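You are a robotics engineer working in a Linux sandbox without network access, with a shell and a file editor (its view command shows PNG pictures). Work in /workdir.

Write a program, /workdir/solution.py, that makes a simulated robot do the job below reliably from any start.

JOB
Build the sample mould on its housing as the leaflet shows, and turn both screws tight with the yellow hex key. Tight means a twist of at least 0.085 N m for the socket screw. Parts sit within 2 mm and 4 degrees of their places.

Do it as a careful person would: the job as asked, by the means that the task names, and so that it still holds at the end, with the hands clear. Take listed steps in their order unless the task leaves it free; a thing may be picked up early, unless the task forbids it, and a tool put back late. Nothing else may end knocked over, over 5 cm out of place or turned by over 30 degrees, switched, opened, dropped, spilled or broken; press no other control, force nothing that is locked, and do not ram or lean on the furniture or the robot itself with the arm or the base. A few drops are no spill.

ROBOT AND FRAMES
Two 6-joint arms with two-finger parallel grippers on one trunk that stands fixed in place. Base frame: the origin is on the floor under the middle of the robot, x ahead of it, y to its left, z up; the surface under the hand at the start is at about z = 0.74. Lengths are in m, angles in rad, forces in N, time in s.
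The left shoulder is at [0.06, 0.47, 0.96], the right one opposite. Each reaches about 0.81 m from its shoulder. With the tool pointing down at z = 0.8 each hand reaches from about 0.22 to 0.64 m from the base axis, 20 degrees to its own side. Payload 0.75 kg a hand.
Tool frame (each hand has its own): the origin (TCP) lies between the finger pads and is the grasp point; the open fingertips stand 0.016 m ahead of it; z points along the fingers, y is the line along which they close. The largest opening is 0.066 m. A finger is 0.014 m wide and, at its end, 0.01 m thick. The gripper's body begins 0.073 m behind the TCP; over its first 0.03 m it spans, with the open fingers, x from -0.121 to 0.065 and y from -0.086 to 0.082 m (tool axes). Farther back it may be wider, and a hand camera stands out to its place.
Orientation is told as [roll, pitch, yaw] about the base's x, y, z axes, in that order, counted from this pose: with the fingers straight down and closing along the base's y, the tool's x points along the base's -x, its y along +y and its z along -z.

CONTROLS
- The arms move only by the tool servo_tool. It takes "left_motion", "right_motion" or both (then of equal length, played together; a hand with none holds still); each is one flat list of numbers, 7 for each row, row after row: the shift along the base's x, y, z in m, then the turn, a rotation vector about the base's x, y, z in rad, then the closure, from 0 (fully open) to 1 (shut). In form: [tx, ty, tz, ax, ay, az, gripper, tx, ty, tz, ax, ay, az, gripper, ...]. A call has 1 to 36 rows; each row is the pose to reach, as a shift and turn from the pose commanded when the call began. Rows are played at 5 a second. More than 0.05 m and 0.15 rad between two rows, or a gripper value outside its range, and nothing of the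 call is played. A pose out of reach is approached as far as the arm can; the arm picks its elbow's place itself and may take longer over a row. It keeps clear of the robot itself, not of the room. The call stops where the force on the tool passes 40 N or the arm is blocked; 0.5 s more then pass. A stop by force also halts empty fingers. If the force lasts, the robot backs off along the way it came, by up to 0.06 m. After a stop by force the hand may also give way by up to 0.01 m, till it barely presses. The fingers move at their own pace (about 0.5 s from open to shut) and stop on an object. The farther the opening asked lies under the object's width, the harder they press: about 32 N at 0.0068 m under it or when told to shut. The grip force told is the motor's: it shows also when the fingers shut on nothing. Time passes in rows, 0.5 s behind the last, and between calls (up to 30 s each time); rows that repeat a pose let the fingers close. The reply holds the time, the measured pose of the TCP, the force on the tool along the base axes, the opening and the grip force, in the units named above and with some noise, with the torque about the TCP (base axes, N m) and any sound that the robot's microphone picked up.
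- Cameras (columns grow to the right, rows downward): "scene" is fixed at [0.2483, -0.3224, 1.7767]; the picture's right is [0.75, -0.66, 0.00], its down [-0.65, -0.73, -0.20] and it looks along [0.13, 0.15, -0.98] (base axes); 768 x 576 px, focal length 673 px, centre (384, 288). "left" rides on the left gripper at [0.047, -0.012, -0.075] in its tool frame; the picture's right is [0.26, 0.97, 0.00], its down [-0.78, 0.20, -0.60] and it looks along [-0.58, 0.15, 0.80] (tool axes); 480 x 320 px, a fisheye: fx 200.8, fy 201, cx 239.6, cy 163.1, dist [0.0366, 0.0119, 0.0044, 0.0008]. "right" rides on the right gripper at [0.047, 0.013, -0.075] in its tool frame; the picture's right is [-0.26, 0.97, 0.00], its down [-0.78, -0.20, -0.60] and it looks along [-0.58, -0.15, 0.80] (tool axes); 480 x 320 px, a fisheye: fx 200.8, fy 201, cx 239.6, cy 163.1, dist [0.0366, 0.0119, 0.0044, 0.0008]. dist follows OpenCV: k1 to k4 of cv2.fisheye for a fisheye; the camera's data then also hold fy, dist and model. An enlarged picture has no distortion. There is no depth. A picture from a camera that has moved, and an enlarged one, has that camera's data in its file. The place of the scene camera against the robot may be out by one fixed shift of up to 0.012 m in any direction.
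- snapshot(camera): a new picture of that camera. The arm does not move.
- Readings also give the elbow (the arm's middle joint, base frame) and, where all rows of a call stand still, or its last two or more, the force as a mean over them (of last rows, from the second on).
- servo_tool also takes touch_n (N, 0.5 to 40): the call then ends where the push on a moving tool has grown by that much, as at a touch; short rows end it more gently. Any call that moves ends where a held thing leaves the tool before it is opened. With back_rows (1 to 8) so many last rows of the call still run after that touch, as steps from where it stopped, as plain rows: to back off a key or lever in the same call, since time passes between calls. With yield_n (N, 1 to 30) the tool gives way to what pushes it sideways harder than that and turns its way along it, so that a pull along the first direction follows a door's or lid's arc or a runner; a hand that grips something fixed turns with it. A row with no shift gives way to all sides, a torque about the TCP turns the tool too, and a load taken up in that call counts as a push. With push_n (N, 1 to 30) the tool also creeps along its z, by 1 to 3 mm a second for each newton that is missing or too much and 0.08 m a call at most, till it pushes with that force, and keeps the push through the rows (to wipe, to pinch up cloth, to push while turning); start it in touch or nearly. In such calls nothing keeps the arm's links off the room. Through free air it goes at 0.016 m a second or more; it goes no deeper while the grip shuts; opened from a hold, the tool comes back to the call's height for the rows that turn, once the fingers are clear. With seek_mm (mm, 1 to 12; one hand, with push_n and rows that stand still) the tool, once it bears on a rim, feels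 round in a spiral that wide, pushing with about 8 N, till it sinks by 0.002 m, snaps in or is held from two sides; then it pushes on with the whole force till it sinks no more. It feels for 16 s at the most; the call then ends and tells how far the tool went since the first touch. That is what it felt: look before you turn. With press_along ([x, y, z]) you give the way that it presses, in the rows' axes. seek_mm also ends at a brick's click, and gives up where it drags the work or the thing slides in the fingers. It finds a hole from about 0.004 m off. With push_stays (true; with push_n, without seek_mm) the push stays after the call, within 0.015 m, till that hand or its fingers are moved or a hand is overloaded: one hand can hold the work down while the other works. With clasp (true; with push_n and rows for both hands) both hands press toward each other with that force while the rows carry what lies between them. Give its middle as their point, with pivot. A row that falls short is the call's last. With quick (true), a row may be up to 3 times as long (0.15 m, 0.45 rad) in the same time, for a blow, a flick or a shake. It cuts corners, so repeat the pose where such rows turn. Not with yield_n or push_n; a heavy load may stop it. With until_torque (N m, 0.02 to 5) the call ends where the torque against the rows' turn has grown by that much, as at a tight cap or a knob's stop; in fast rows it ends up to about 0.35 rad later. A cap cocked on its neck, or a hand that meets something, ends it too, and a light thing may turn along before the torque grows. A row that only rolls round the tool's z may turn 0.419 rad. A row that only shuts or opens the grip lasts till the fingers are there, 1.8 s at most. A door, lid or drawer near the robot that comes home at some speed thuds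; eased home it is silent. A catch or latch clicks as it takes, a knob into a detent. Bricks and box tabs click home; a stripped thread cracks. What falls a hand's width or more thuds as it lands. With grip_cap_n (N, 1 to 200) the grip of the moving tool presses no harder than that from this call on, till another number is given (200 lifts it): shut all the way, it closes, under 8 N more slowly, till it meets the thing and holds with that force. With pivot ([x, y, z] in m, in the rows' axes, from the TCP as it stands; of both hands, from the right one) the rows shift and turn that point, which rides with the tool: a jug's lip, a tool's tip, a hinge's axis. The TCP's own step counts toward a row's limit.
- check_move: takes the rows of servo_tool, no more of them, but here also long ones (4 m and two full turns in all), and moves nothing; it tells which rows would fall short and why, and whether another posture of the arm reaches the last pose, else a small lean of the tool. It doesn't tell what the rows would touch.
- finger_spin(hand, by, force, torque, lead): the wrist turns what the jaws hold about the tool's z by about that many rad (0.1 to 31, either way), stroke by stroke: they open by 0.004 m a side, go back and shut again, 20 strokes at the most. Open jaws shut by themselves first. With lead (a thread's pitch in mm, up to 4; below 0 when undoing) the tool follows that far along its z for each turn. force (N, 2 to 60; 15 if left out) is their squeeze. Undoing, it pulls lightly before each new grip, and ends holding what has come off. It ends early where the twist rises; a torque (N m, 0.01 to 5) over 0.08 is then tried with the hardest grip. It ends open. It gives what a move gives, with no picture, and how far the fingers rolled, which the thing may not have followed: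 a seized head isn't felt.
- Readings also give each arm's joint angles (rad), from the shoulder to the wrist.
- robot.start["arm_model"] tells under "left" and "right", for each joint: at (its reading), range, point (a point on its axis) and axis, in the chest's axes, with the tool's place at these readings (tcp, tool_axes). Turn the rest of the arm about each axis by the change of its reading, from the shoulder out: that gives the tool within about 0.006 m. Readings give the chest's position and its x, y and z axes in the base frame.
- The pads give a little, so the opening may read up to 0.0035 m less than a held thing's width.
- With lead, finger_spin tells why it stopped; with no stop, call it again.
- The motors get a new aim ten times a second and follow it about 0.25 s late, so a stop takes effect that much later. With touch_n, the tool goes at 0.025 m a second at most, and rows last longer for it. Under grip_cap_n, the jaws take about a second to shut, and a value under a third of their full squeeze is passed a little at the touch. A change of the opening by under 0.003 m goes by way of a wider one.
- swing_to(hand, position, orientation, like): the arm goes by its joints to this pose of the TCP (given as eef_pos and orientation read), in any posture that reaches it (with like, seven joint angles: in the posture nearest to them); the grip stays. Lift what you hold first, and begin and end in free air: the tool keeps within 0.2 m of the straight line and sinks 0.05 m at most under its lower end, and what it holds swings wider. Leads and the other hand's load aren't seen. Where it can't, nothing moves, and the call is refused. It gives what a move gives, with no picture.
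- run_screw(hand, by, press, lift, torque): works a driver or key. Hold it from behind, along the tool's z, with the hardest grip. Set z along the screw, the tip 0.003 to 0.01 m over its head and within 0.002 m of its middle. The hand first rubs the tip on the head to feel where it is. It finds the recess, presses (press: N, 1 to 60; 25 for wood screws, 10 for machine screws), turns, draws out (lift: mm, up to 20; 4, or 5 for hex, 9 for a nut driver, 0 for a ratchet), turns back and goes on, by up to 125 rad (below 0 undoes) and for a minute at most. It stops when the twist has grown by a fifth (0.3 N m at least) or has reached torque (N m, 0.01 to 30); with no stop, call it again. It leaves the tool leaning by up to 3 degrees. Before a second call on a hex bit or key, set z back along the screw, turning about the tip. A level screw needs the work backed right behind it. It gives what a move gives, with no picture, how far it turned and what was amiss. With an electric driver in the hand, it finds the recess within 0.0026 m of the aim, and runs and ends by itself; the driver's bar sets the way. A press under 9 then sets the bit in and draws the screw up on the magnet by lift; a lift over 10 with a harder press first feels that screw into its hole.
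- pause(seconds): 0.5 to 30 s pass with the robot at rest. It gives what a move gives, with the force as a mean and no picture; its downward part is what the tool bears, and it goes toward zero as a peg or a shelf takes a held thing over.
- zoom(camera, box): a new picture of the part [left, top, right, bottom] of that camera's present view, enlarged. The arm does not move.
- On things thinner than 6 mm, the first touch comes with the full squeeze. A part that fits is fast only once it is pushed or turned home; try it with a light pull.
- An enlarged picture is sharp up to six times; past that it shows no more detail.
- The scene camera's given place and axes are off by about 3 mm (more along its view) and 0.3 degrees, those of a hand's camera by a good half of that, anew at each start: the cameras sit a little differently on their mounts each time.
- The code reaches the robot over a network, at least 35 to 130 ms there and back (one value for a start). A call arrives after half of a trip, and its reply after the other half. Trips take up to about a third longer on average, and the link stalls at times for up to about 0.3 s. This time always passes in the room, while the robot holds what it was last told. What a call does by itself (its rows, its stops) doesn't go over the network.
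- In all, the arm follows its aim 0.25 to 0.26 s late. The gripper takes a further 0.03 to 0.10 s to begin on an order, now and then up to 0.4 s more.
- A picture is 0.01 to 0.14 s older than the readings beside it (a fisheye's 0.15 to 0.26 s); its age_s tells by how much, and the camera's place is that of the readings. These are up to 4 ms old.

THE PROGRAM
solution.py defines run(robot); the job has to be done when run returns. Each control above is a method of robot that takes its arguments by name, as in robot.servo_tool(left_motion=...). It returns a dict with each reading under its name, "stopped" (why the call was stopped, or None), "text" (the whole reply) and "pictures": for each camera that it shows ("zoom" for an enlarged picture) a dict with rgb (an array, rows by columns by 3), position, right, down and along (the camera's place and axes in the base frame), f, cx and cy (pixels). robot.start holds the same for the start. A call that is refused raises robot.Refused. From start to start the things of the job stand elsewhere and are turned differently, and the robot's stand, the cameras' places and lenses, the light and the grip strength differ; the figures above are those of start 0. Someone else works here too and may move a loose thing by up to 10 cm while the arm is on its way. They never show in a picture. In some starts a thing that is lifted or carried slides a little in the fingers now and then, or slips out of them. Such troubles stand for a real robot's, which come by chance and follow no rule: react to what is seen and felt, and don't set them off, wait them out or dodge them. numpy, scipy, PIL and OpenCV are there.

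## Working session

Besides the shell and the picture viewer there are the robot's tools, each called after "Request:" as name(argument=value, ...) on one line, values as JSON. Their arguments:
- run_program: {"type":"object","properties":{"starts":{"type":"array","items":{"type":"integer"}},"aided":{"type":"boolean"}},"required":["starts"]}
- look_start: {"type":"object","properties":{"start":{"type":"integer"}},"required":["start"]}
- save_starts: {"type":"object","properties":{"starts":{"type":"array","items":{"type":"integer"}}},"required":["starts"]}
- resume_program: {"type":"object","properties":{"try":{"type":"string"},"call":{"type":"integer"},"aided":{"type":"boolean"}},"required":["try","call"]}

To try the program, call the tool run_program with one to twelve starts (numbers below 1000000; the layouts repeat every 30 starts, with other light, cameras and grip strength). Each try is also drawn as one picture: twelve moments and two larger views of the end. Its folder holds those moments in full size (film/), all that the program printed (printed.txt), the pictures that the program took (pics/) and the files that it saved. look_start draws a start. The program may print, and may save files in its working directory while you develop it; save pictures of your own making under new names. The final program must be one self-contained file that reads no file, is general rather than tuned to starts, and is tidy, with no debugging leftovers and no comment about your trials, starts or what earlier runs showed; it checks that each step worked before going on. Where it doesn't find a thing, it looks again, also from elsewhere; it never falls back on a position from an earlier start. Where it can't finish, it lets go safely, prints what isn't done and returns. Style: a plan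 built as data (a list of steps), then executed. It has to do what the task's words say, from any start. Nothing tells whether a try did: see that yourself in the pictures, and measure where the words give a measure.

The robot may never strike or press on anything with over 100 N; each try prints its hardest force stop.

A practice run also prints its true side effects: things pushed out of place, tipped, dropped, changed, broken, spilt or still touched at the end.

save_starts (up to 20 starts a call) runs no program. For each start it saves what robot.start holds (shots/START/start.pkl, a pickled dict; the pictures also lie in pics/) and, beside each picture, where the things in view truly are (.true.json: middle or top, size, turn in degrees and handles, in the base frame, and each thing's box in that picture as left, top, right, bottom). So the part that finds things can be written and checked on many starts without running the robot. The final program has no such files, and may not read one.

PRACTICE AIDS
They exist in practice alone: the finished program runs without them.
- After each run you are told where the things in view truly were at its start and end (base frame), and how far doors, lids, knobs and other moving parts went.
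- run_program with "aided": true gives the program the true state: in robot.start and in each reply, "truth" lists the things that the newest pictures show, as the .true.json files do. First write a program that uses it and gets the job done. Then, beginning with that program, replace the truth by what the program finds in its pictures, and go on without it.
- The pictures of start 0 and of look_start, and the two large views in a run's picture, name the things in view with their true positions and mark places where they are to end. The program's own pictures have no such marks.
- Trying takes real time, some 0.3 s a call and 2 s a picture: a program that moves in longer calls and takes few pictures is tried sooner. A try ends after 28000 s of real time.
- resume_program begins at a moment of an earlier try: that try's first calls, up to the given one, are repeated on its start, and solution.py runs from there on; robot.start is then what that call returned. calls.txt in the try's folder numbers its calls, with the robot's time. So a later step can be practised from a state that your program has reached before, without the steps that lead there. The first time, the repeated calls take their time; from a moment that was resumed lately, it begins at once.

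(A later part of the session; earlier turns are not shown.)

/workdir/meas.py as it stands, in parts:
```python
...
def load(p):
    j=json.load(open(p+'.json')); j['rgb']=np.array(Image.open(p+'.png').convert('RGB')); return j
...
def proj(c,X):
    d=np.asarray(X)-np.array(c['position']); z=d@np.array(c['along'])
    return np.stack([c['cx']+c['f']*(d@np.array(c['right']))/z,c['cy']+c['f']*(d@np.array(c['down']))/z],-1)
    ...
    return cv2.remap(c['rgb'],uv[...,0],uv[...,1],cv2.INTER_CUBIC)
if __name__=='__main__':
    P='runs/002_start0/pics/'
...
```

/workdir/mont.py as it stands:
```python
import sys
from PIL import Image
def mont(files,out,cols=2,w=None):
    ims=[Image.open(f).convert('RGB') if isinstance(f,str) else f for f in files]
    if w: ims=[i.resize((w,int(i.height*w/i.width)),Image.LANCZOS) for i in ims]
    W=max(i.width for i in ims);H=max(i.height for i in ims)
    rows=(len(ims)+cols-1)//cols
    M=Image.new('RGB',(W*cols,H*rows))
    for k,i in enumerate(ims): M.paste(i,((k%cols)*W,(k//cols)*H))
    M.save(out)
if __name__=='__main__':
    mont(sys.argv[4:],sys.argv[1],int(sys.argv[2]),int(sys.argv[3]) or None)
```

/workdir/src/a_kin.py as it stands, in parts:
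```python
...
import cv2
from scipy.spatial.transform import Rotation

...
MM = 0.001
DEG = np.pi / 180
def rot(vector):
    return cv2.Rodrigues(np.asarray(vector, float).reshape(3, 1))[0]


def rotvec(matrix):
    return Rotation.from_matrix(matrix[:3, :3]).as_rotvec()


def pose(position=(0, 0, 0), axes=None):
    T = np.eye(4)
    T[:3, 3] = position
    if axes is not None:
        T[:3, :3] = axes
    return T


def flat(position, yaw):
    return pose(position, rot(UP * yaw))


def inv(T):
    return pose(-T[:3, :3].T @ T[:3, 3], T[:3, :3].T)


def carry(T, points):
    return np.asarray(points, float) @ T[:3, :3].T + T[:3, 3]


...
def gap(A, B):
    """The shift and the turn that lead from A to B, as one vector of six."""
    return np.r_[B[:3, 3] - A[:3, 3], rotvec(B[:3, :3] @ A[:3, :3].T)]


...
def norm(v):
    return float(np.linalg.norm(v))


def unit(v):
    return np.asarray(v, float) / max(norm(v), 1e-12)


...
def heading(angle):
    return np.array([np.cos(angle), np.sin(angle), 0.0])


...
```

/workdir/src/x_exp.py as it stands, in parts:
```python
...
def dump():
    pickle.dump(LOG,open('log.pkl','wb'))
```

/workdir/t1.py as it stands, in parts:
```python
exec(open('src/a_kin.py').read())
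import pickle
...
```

Request:
run_program(starts=[0], aided=true)

```text
start 0: the program ran to its end; ended at 86 s after 85 calls; force stops 0; side effects: none; picture: runs/004_start0/film.png
truly, at the start (base frame, m): ejector plate middle [0.416, -0.101, 0.745], turned -173.0 degrees; retainer plate middle [0.592, 0.051, 0.745], turned -87.0 degrees; core plate middle [0.462, 0.029, 0.75], turned -102.0 degrees; core insert middle [0.384, -0.186, 0.748], turned -89.0 degrees; cavity plate middle [0.55, -0.375, 0.75], turned -91.0 degrees; sprue bush middle [0.357, -0.547, 0.753], turned -26.0 degrees; ejector pin middle [0.38, 0.055, 0.78], turned -90.0 degrees; return spring middle [0.657, -0.167, 0.754], turned 146.0 degrees; ejector pin middle [0.38, 0.018, 0.78], turned -90.0 degrees; return spring middle [0.405, -0.381, 0.754], turned 110.0 degrees; socket screw middle [0.295, -0.217, 0.75], turned -8.0 degrees; socket screw middle [0.315, -0.311, 0.75], turned 170.0 degrees; t-handle hex key middle [0.47, -0.53, 0.796], turned -90.0 degrees
truly, at the end (base frame, m): ejector plate middle [0.416, -0.101, 0.745], turned -173.0 degrees; retainer plate middle [0.592, 0.051, 0.745], turned -87.0 degrees; core plate middle [0.462, 0.029, 0.75], turned -102.0 degrees; core insert middle [0.384, -0.186, 0.748], turned -89.0 degrees; cavity plate middle [0.55, -0.375, 0.75], turned -91.0 degrees; sprue bush middle [0.357, -0.547, 0.753], turned -26.0 degrees; ejector pin middle [0.38, 0.055, 0.78], turned -90.0 degrees; return spring middle [0.657, -0.167, 0.754], turned 146.0 degrees; ejector pin middle [0.38, 0.018, 0.78], turned -90.0 degrees; return spring middle [0.405, -0.381, 0.754], turned 110.0 degrees; socket screw middle [0.295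, -0.217, 0.75], turned -8.0 degrees; socket screw middle [0.315, -0.311, 0.75], turned 170.0 degrees; leaflet middle [0.794, -0.253, 0.873], turned -91.0 degrees; t-handle hex key middle [0.47, -0.53, 0.796], turned -90.0 degrees
```

```bash
cd /workdir; cat > lg.py <<'EOF'
import pickle,sys,numpy as np
from PIL import Image
from mont import mont
L=pickle.load(open(sys.argv[1]+'/log.pkl','rb'))
if len(sys.argv)==2: print([(i,l['tag']) for i,l in enumerate(L)])
else:
    mont([Image.fromarray(L[int(i)]['pic']['rgb']) for i in sys.argv[4:]],'v/a.png',int(sys.argv[2]),int(sys.argv[3]) or None)
EOF
python3 lg.py runs/004_start0; python3 lg.py runs/004_start0 2 0 18 20 22 24
```

```text
[(0, 'all'), (1, 'ejector plate'), (2, 'retainer plate'), (3, 'core plate'), (4, 'core insert'), (5, 'cavity plate'), (6, 'sprue bush'), (7, 'ejector pin'), (8, 'return spring'), (9, 'ejector pin'), (10, 'return spring'), (11, 'socket screw'), (12, 'socket screw'), (13, 't-handle hex key'), (14, 'housingA'), (15, 'housingB'), (16, 'bar'), (17, 'pinbar'), (18, 'grip0'), (19, 'fingers0'), (20, 'grip1'), (21, 'fingers1'), (22, 'grip2'), (23, 'fingers2'), (24, 'grip3'), (25, 'fingers3'), (26, 'grip4'), (27, 'fingers4'), (28, 'view0'), (29, 'view3'), (30, 'view6'), (31, 'view9'), (32, 'view12'), (33, 'view15'), (34, 'view18'), (35, 'view21'), (36, 'view24')]
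```

View /workdir/v/a.png

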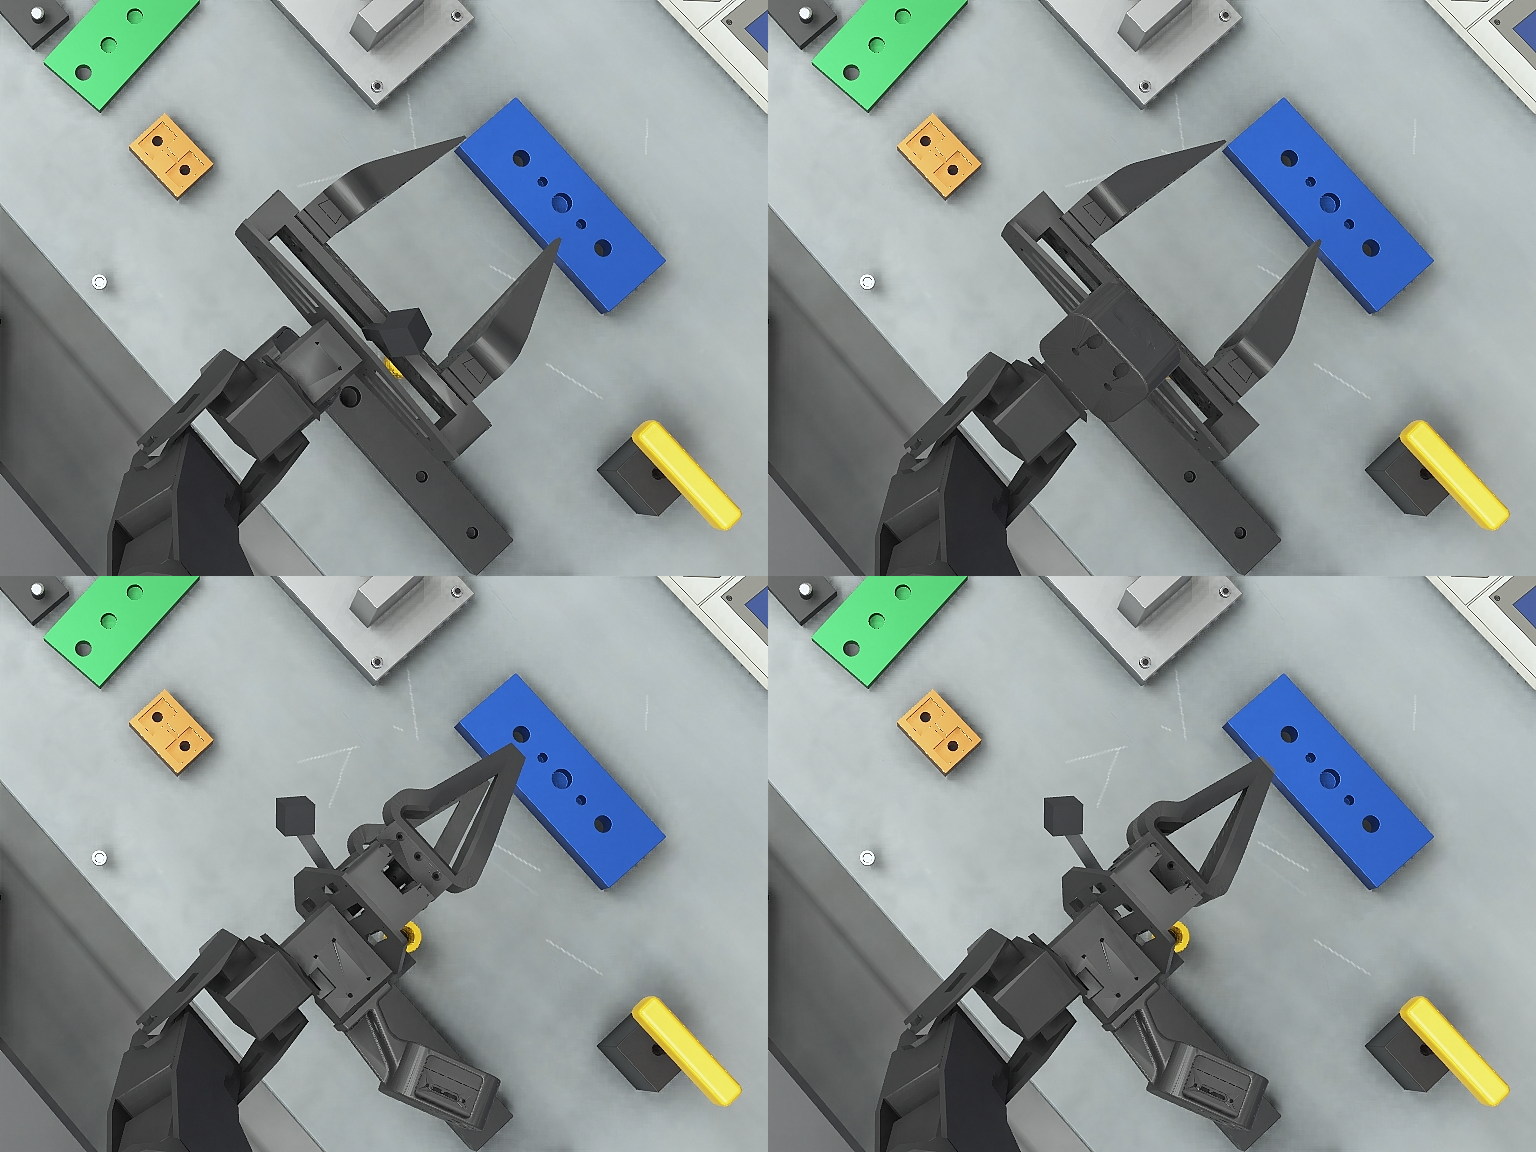

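```bash
cd /workdir; cat > g1.py <<'EOF'
exec(open('src/a_kin.py').read())
from meas import proj
import pickle
from PIL import Image
from mont import mont
L=pickle.load(open('runs/004_start0/log.pkl','rb'))
def grid(c,T,a,b,ra,rb,res=0.0003,off=(0,0,0),step=0.01):
    xs=np.arange(ra[0],ra[1],res); ys=np.arange(rb[0],rb[1],res)
    P=np.zeros((len(ys),len(xs),3))+off; P[...,a]=xs[None]; P[...,b]=ys[:,None]
    uv=proj(c,carry(T,P)).astype(np.float32)
    im=cv2.remap(c['rgb'],uv[...,0],uv[...,1],cv2.INTER_CUBIC)
    im=(255*(im/255.)**0.6).astype(np.uint8)
    o=im.copy()
    for x in np.arange(np.ceil(ra[0]/step)*step,ra[1],step):
        u=int(round((x-ra[0])/res)); cv2.line(o,(u,0),(u,len(ys)),(255,0,0) if abs(x)<1e-6 else (255,255,0)); 
        if round(x/step)%2==0: cv2.putText(im,'%d'%round(x*1000),(u-12,12),0,0.4,(255,0,0)); cv2.putText(o,'%d'%round(x*1000),(u-12,12),0,0.4,(255,0,0))
    for y in np.arange(np.ceil(rb[0]/step)*step,rb[1],step):
        u=int(round((y-rb[0])/res)); cv2.line(o,(0,u),(len(xs),u),(255,0,0) if abs(y)<1e-6 else (255,255,0)); cv2.putText(im,'%d'%round(y*1000),(0,u+4),0,0.4,(255,0,0)); cv2.putText(o,'%d'%round(y*1000),(0,u+4),0,0.4,(255,0,0))
    return Image.fromarray(cv2.addWeighted(im,0.7,o,0.3,0))
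if __name__=='__main__':
    ims=[grid(L[24]['pic'],L[24]['T'],0,2,(-.14,.1),(-.2,.03)),grid(L[18]['pic'],L[18]['T'],1,2,(-.12,.12),(-.2,.03)),grid(L[26]['pic'],L[26]['T'],1,2,(-.12,.12),(-.2,.03)),Image.fromarray(L[25]['pic']['rgb']).resize((760,760))]
    mont(ims,'v/a.png',2)
EOF
python3 g1.py
```

```text
(no output)
```

View /workdir/v/a.png

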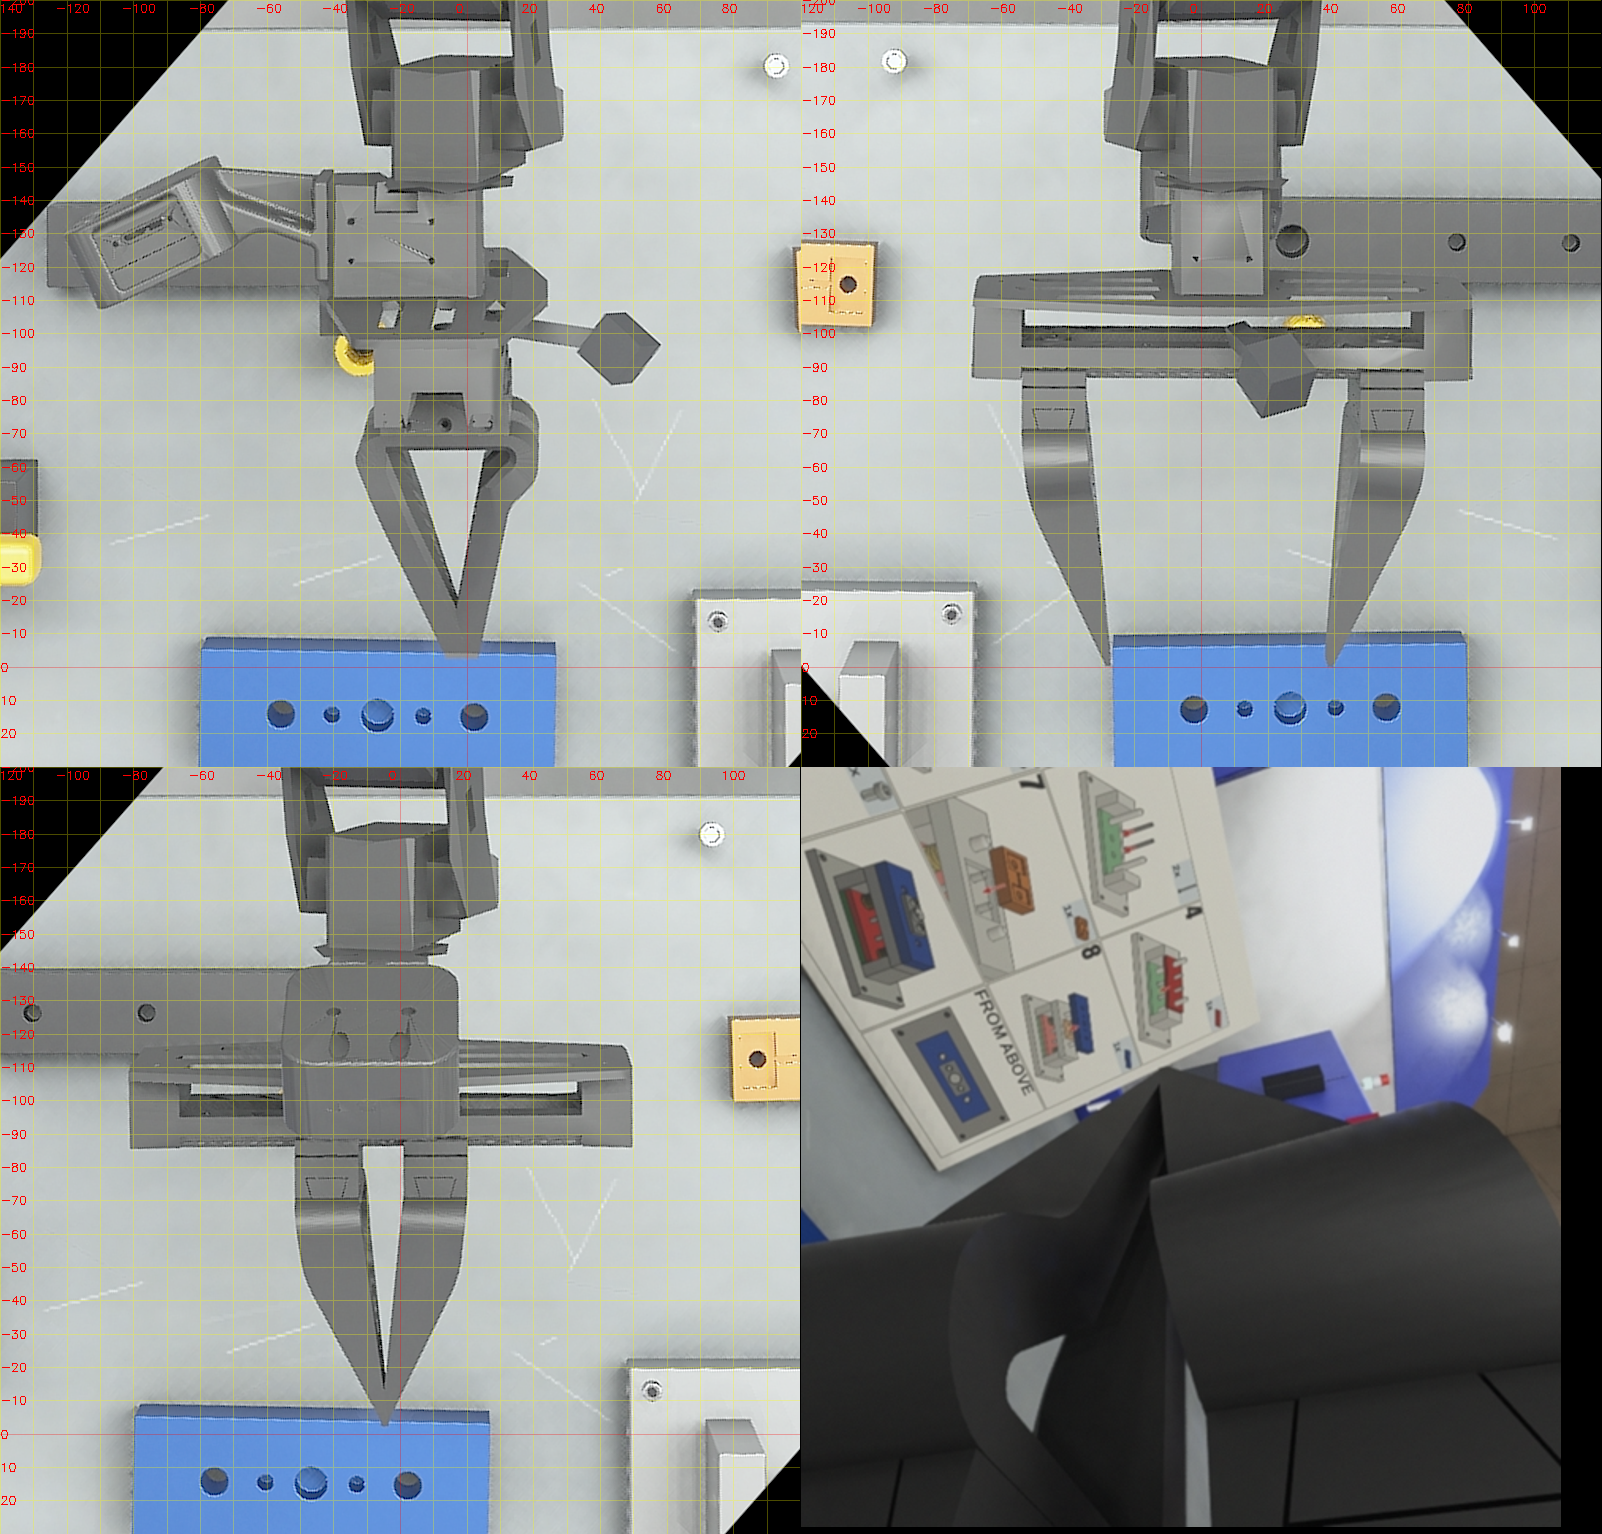

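```bash
cd /workdir; python3 lg.py runs/004_start0 3 640 28 29 30 31 32 33 34 35 36
```

```text
(no output)
```

View /workdir/v/a.png

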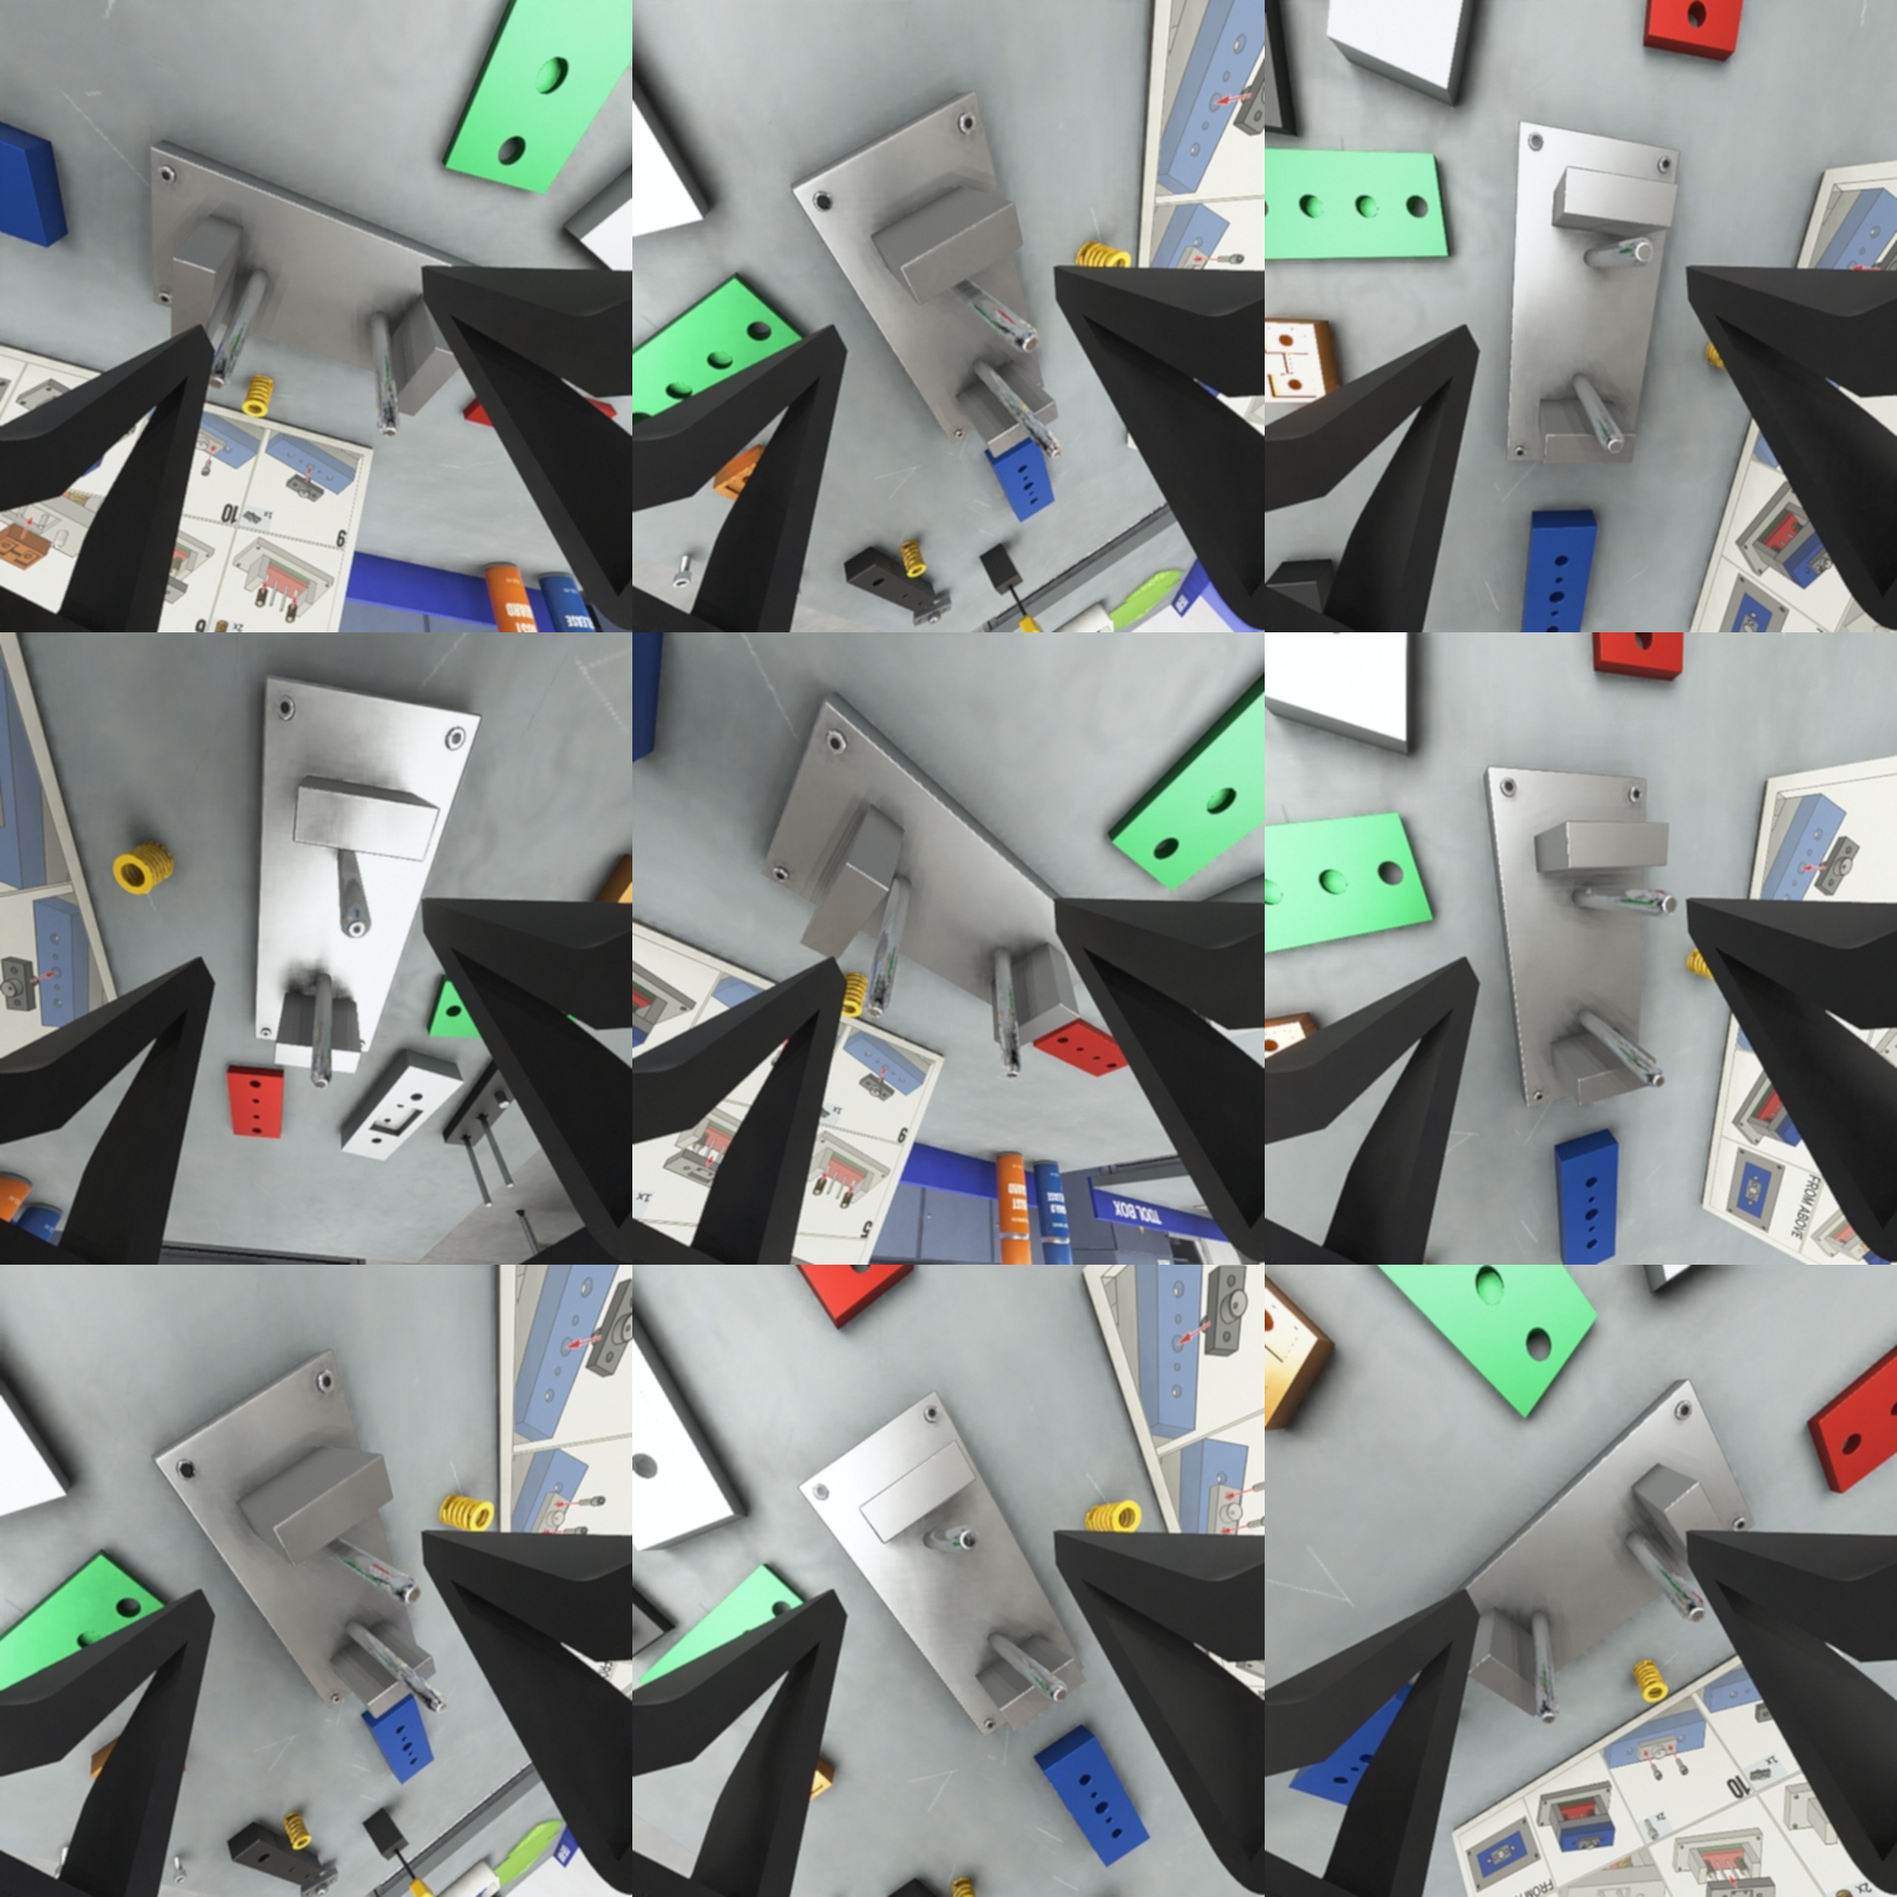

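```bash
cd /workdir; cat > src/b_shape.py <<'EOF'


# ---------------------------------------------------------------- shapes

class Solid:
    """A convex body, kept as the planes of its faces."""

    def __init__(self, corners):
        self.corners = np.asarray(corners, float)
        self.planes = np.unique(np.round(ConvexHull(self.corners).equations, 7), axis=0)
        self.middle = (self.corners.min(0) + self.corners.max(0)) / 2
        self.radius = np.linalg.norm(self.corners - self.middle, axis=1).max()

    def distance(self, points):
        return (points @ self.planes[:, :3].T + self.planes[:, 3]).max(-1)

    def hides(self, eye, points, grown):
        at_eye = self.planes[:, :3] @ eye + self.planes[:, 3] - grown
        rate = (points - eye) @ self.planes[:, :3].T
        with np.errstate(divide='ignore', invalid='ignore'):
            t = -at_eye / rate
        enter = np.where(rate < 0, t, 0).max(1)
        leave = np.where(rate > 0, t, 1).min(1)
        return np.maximum(enter, 0) < np.minimum(leave, 1)


def box_corners(xs, ys, zs):
    return np.array([[x, y, z] for x in xs for y in ys for z in zs], float)


class Shape:
    """The visible edges of a thing and the solids that it fills. Sizes are given in mm."""

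    def __init__(self):
        self.lines, self.rings, self.flanks, self.solids = [], [], [], []

    def solid(self, corners):
        self.solids.append(Solid(np.asarray(corners, float) * MM))
        return self

    def outline(self, corners, closed=True):
        corners = np.asarray(corners, float) * MM
        ends = np.roll(corners, -1, 0) if closed else corners[1:]
        self.lines += list(zip(corners, ends))
        return self

    def rectangle(self, xs, ys, z):
        return self.outline([(xs[0], ys[0], z), (xs[1], ys[0], z), (xs[1], ys[1], z), (xs[0], ys[1], z)])

    def block(self, xs, ys, zs, filled=True):
        for z in zs:
            self.rectangle(xs, ys, z)
        for x in xs:
            for y in ys:
                self.outline([(x, y, zs[0]), (x, y, zs[1])], closed=False)
        return self.solid(box_corners(xs, ys, zs)) if filled else self

    def ring(self, x, y, z, diameter):
        self.rings.append((np.array([x, y, z]) * MM, diameter / 2 * MM))
        return self

    def rod(self, x, y, zs, diameter, top=None, rims=(True, True)):
        """An upright cylinder or, with another diameter at its top, a cone."""
        widths = (diameter, top or diameter)
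        self.flanks.append([(np.array([x, y, z]) * MM, d / 2 * MM) for z, d in zip(zs, widths)])
        for z, d, rim in zip(zs, widths, rims):
            if rim:
                self.ring(x, y, z, d)
        angles = np.arange(12) * np.pi / 6
        return self.solid([(x + d / 2 * np.cos(a), y + d / 2 * np.sin(a), z)
                           for z, d in zip(zs, widths) for a in angles])

    @property
    def corners(self):
        return np.vstack([solid.corners for solid in self.solids])

    def edge_points(self, eye, step):
        """Points on the edges as seen from the eye, their directions and the number of each one's edge."""
        lines = list(self.lines)
        for (low, r_low), (high, r_high) in self.flanks:
            away = max(norm((eye - low)[:2]), 1e-9)
            height = (eye - low)[2] / (high - low)[2]
            cosine = (r_low + (r_high - r_low) * height) / away
            if abs(cosine) < 0.9:
                for side in (-1, 1):
                    out = heading(np.arctan2(eye[1] - low[1], eye[0] - low[0]) + side * np.arccos(cosine))
                    lines.append((low + r_low * out, high + r_high * out))
        points, directions = [], []
        for a, b in lines:
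            count = int(np.clip(norm(b - a) / step, 1, 80))
            points.append(a + (np.arange(count)[:, None] + 0.5) / count * (b - a))
            directions.append(np.tile(unit(b - a), (count, 1)))
        for middle, radius in self.rings:
            count = 2 * int(np.clip(2 * np.pi * radius / step, 5, 24))
            angles = np.arange(count) * 2 * np.pi / count
            cos, sin, zero = np.cos(angles), np.sin(angles), np.zeros(count)
            points.append(middle + radius * np.c_[cos, sin, zero])
            directions.append(np.c_[-sin, cos, zero])
        numbers = np.repeat(np.arange(len(points)), [len(p) for p in points])
        return np.vstack(points), np.vstack(directions), numbers


class Node:
    """A pose, relative to a parent if there is one, and how far it may be off along its own axes."""

    def __init__(self, T, spread=None, parent=None, shape=None):
        self.T, self.parent, self.shape = T, parent, shape
        self.spread = spread

    @property
    def world(self):
        return self.T if self.parent is None else self.parent.world @ self.T

    def lineage(self):
        return [self] + ([] if self.parent is None else self.parent.lineage())


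def spread_of(shift_mm, turn_deg):
    return np.diag(np.r_[np.ones(3) * shift_mm * MM, np.ones(3) * turn_deg * DEG] ** 2 + 1e-14)
EOF
cat > src/c_fit.py <<'EOF'


# ---------------------------------------------------------------- pictures and edge fitting

DIRECTIONS = 8


def camera_pose(picture):
    axes = np.array([picture['right'], picture['down'], picture['along']], float).T
    u, _, vt = np.linalg.svd(axes)
    return pose(picture['position'], u @ vt)


class View:
    """An undistorted picture, the node of its camera and the things that may block it."""

    def __init__(self, picture, node, screens=()):
        self.rgb = np.asarray(picture['rgb'])[..., :3].astype(np.float32)
        self.f = float(picture['f'])
        self.centre = np.array([picture['cx'], picture['cy']], float) - 0.5
        self.size = np.array(self.rgb.shape[1::-1])
        self.node, self.screens = node, list(screens)
        self.smooth = cv2.GaussianBlur(self.rgb, (0, 0), 0.8)
        self.maps = {}

    def project(self, points):
        local = carry(inv(self.node.world), points)
        depth = np.maximum(local[..., 2:], 1e-4)
        return self.centre + self.f * local[..., :2] / depth, local[..., 2]

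    def inside(self, pixels, border=3):
        return np.all((pixels > border) & (pixels < self.size - 1 - border), -1)

    def on_plane(self, pixels, height):
        T = self.node.world
        flat_rays = (np.asarray(pixels, float) - self.centre) / self.f
        rays = np.concatenate([flat_rays, np.ones_like(flat_rays[..., :1])], -1) @ T[:3, :3].T
        return T[:3, 3] + rays * ((height - T[2, 3]) / rays[..., 2:])

    def colours(self, pixels):
        pixels = np.asarray(pixels, np.float32)
        grid = pixels.reshape(len(pixels), -1, 2)
        found = cv2.remap(self.smooth, grid[..., 0], grid[..., 1], cv2.INTER_LINEAR, borderMode=cv2.BORDER_REPLICATE)
        return found.reshape(pixels.shape[:-1] + (3,))

    def edge_maps(self, blur):
        """For each direction, how much of an edge lies across it near each pixel."""
        if 0 not in self.maps:
            self.maps[0] = oriented_edges(self.smooth)
        if blur not in self.maps:
            width = 2 * int(blur / 2 + 0.5) + 1
            self.maps[blur] = np.array([
                cv2.GaussianBlur(cv2.dilate(m, np.ones((width, width), np.uint8)), (0, 0), blur * 0.6)
                for m in self.maps[0]])
        return self.maps[blur]

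    def clear(self, points, things):
        """Which points no thing and no screen hides."""
        eye = self.node.world[:3, 3]
        seen = np.ones(len(points), bool)
        rays = points - eye
        lengths = np.linalg.norm(rays, axis=1)
        for node, grown in [(t, -0.12 * MM) for t in things] + [(s, 1.2 * MM) for s in self.screens]:
            back = inv(node.world)
            for solid in node.shape.solids:
                middle = carry(node.world, solid.middle) - eye
                along = np.clip(rays @ middle / lengths, 0, lengths)
                near = seen & (np.linalg.norm(middle - rays * (along / lengths)[:, None], axis=1)
                               < solid.radius + 2 * MM)
                if near.any():
                    seen[near] = ~solid.hides(carry(back, eye), carry(back, points[near]), grown)
        return seen


def oriented_edges(image, level=3.0):
    gx = cv2.Sobel(image, cv2.CV_32F, 1, 0, scale=1 / 8)
    gy = cv2.Sobel(image, cv2.CV_32F, 0, 1, scale=1 / 8)
    xx, yy, xy = (cv2.GaussianBlur(m.mean(2), (0, 0), 0.7) for m in (gx * gx, gy * gy, gx * gy))
    strength = np.sqrt(np.hypot(xx - yy, 2 * xy))
    weight = strength ** 2 / (strength ** 2 + level ** 2)
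    angle = np.arctan2(2 * xy, xx - yy)
    return np.array([weight * np.maximum(np.cos(angle - 2 * np.pi * k / DIRECTIONS), 0) ** 2
                     for k in range(DIRECTIONS)], np.float32)


class Trace:
    """The edge points of one thing in one view, and how they move with the free nodes."""

    def __init__(self, view, thing, others, free, spacing):
        camera, T = view.node.world, thing.world
        eye = carry(inv(T), camera[:3, 3])
        step = spacing * max(norm(eye) - 0.03, 0.05) / view.f
        points, directions, numbers = thing.shape.edge_points(eye, step)
        points, directions = carry(T, points), directions @ T[:3, :3].T
        pixels, depth = view.project(points)
        along = view.project(points + 1e-4 * directions)[0] - pixels
        speed = np.linalg.norm(along, axis=1)
        keep = view.inside(pixels) & (depth > 0.02) & (speed * depth > 0.2e-4 * view.f)
        keep[keep] = view.clear(points[keep], others)
        self.view, self.thing = view, thing
        self.pixels, self.numbers, points = pixels[keep], numbers[keep], points[keep]
        self.along = along[keep] / speed[keep, None]
        self.normals = self.along[:, ::-1] * [-1, 1]
        slope = (self.pixels - view.centre) / view.f
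        lens = (camera[:3, :2].T[None] - slope[..., None] * camera[:3, 2]) * (view.f / depth[keep])[:, None, None]
        self.motion = np.zeros((len(points), 2, 6 * len(free)))
        for k, node in enumerate(free):
            sign = (node in thing.lineage()) - (node in view.node.lineage())
            if sign:
                W = node.world
                arms = np.cross((points - W[:3, 3])[:, None], lens)
                self.motion[..., 6 * k:6 * k + 6] = sign * np.concatenate([lens @ W[:3, :3], arms @ W[:3, :3]], -1)
        self.rows = np.einsum('ni,nij->nj', self.normals, self.motion)

    def search(self, reach):
        """The strongest few edges along each point's normal: their offsets and how sure each is."""
        steps = np.arange(-reach - 1.5, reach + 1.6, 0.5)
        line = self.pixels[:, None] + steps[None, :, None] * self.normals[:, None]
        profile = sum(self.view.colours(line + s * self.along[:, None]) for s in (-1.5, 0, 1.5)) / 3
        slope = np.sqrt(((profile[:, 2:] - profile[:, :-2]) ** 2).mean(-1))
        left, middle, right = slope[:, :-2], slope[:, 1:-1], slope[:, 2:]
        peaks = np.where((middle > left) & (middle >= right), middle, 0)
        best = np.argsort(-peaks, 1)[:, :4]
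        a, b, c, height = (np.take_along_axis(m, best, 1) for m in (left, middle, right, peaks))
        self.offsets = steps[2:-2][best] + 0.25 * (c - a) / np.maximum(2 * b - a - c, 1e-3) * (height > 0)
        self.sureness = height ** 2 / (height ** 2 + 2.5 ** 2) * np.sqrt(height / np.maximum(height[:, :1], 1e-6))


class Fit:
    """Moves the free nodes until the things' edges lie on the edges in the views."""

    def __init__(self, views, things, free, blockers=()):
        self.views, self.things, self.free = list(views), list(things), list(free)
        self.blockers = list(dict.fromkeys(self.things + list(blockers)))
        self.start = [node.T.copy() for node in self.free]
        self.prior = block_diag(*[node.spread for node in self.free])
        self.covariance = self.prior
        self.support, self.seen = {}, {}

    def traces(self, spacing):
        found = [Trace(view, thing, self.blockers, self.free, spacing) for view in self.views for thing in self.things]
        return [trace for trace in found if len(trace.pixels) > 2]

    def offset(self):
        steps = [inv(T) @ node.T for T, node in zip(self.start, self.free)]
        return np.concatenate([np.r_[S[:3, 3], rotvec(S)] for S in steps])

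    def move(self, step):
        for k, node in enumerate(self.free):
            node.T = node.T @ pose(step[6 * k:6 * k + 3], rot(step[6 * k + 3:6 * k + 6]))

    def undo(self):
        for T, node in zip(self.start, self.free):
            node.T = T.copy()

    def rough(self, tries=1500):
        """A random search over the prior, narrowing round the best guesses."""
        random = np.random.default_rng(0)
        root = np.linalg.cholesky(self.prior)
        traces = self.traces(10)
        if not traces:
            return self
        size = len(root)
        guesses = random.standard_normal((tries, size))
        guesses[0] = 0
        sweep = np.median(np.concatenate([np.linalg.norm(t.rows @ root, axis=1) for t in traces]))
        blurs = [b for b in (8, 8, 5, 5, 3, 3, 2, 2) if b <= max(2, sweep)]
        count = sum(len(t.pixels) for t in traces)
        for blur in blurs:
            score = -0.004 * (guesses ** 2).sum(1)
            for t in traces:
                maps = t.view.edge_maps(blur)
                kind = np.round(np.arctan2(t.normals[:, 1], t.normals[:, 0]) / np.pi * DIRECTIONS).astype(int)
                moves = (t.motion @ root).reshape(-1, size).astype(np.float32)
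                at = t.pixels + (guesses.astype(np.float32) @ moves.T).reshape(len(guesses), -1, 2)
                at = np.clip(np.rint(at).astype(int), 0, t.view.size - 1)
                score = score + maps[kind % DIRECTIONS, at[..., 1], at[..., 0]].sum(1) / count
            best = guesses[np.argsort(-score)[:tries // 30]]
            parents = best[(random.random(tries) ** 2 * len(best)).astype(int)]
            mix = best[random.integers(len(best), size=tries)] - best[random.integers(len(best), size=tries)]
            guesses = parents + mix * random.random((tries, 1)) * 0.7 + random.standard_normal((tries, size)) * min(
                0.3, 0.25 * blur / sweep)
            guesses[:len(best)] = best
        self.move(root @ guesses[0])
        return self

    def fine(self, reaches=(8, 4, 3)):
        """Least squares on the edges found near each point, each weighed by how well it agrees."""
        information = np.linalg.inv(self.prior)
        for reach in reaches:
            traces = self.traces(5)
            self.support, self.seen = dict.fromkeys(self.things, 0.0), dict.fromkeys(self.things, 0)
            if not traces:
                break
            for t in traces:
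                t.search(reach)
            rows = np.vstack([t.rows for t in traces])
            offsets = np.vstack([t.offsets for t in traces])
            sureness = np.vstack([t.sureness for t in traces])
            share = np.concatenate([1 / np.sqrt(np.bincount(t.numbers)[t.numbers]) for t in traces])
            pull, step = information @ self.offset(), np.zeros(len(information))
            for width in np.geomspace(reach / 2, max(0.8, reach / 6), 7):
                misses = offsets - (rows @ step)[:, None]
                likely = sureness * np.exp(-0.5 * (misses / width) ** 2)
                weights = likely / (likely.sum(1, keepdims=True) + 0.15)
                scaled = weights * share[:, None] / max(0.6, 0.5 * width) ** 2
                normal = rows.T @ (rows * scaled.sum(1)[:, None]) + information
                step = np.linalg.solve(normal, rows.T @ (scaled * offsets).sum(1) - pull)
            self.covariance = np.linalg.inv(normal)
            self.move(step)
            hits = (sureness * np.exp(-0.5 * (misses / 1.2) ** 2)).max(1)
            for t, part in zip(traces, np.split(hits, np.cumsum([len(t.pixels) for t in traces]))):
                self.support[t.thing] += part.sum()
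                self.seen[t.thing] += len(part)
        return self

    def quality(self, things=None):
        """The share of the things' visible edges that the views bear out."""
        things = self.things if things is None else things
        return sum(self.support.get(t, 0) for t in things) / (sum(self.seen.get(t, 0) for t in things) + 5)

    def spread(self, node):
        k = 6 * self.free.index(node)
        return self.covariance[k:k + 6, k:k + 6]
EOF
sed -i 's/^from scipy.spatial.transform import Rotation/from scipy.linalg import block_diag\nfrom scipy.spatial import ConvexHull\nfrom scipy.spatial.transform import Rotation/' src/a_kin.py
cat > dev.py <<'EOF'
import pickle, sys, json, time, glob
from PIL import Image
from mont import mont
for _f in sorted(glob.glob('/workdir/src/[a-w]_*.py')): exec(compile(open(_f).read(),_f,'exec'))
np.set_printoptions(precision=4,suppress=True,linewidth=170)
def overlay(view,things,blockers=(),scale=2,crop=None):
    im=cv2.resize(view.rgb.astype(np.uint8),None,fx=scale,fy=scale,interpolation=cv2.INTER_CUBIC)
    for t in things:
        tr=Trace(view,t,list(things)+list(blockers),[],3)
        for p in tr.pixels: cv2.circle(im,tuple(np.round(((p+0.5)*scale-0.5)*16).astype(int).tolist()),12,(255,0,255),-1,cv2.LINE_AA,4)
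    return Image.fromarray(im)
def mmdeg(g): return np.round(np.r_[g[:3]/MM,g[3:]/DEG],2)
EOF
cat > g2.py <<'EOF'
exec(open('dev.py').read())
from g1 import grid
L=pickle.load(open('runs/004_start0/log.pkl','rb'))
tr={t['name']:t for t in json.load(open('shots/0/pics/000_scene.true.json'))['things']}
C0=camera_pose(L[1]['pic']); cam=Node(C0.copy(),spread_of(12,0.3))
things=[];views=[]
for i in (1,2,3,4,5):
    t=tr[L[i]['tag']]; s=np.array(t['size'])*500
    n=Node(flat([*t['centre'][:2],.74],t['yaw']*DEG),spread_of([.3,.3,0],[0,0,.3]),shape=Shape().block((-s[0],s[0]),(-s[1],s[1]),(0,2*s[2])))
    things.append(n); views.append(View(L[i]['pic'],cam))
t0=time.time()
F=Fit(views,things,[cam]).rough(); print(time.time()-t0,mmdeg(gap(C0,cam.T)))
cam.T0=cam.T
F=Fit(views,things,[cam]+things).fine((10,6,4,3)); print(time.time()-t0,mmdeg(gap(C0,cam.T)),F.quality(),[round(F.quality([t]),2) for t in things])
pickle.dump((cam.T,[t.T for t in things]),open('cam0.pkl','wb'))
ims=[]
for i,n in zip((1,2,3,4,5),things):
    c=dict(L[i]['pic']); c.update(position=cam.T[:3,3],right=cam.T[:3,0],down=cam.T[:3,1],along=cam.T[:3,2],cx=c['cx']-.5,cy=c['cy']-.5)
    h=tr[L[i]['tag']]['size'][2]
    ims.append(grid(c,n.T,0,1,(-.048,.048),(-.02,.02),0.0001,(0,0,h),0.005))
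c=dict(L[6]['pic']); c.update(position=cam.T[:3,3],right=cam.T[:3,0],down=cam.T[:3,1],along=cam.T[:3,2],cx=c['cx']-.5,cy=c['cy']-.5)
ims.append(grid(c,flat([.357,-.547,.74],-26*DEG),0,1,(-.048,.048),(-.02,.02),0.0001,(0,0,.018),0.005))
mont(ims,'v/a.png',2)
EOF
python3 g2.py
```

```text
3.356355905532837 [ 4.19  3.06  7.01  0.18 -0.06  0.07]
3.9071762561798096 [5.5  3.76 9.64 0.12 0.04 0.09] 0.9478221834186014 [np.float64(0.93), np.float64(0.96), np.float64(0.95), np.float64(0.94), np.float64(0.9)]
```

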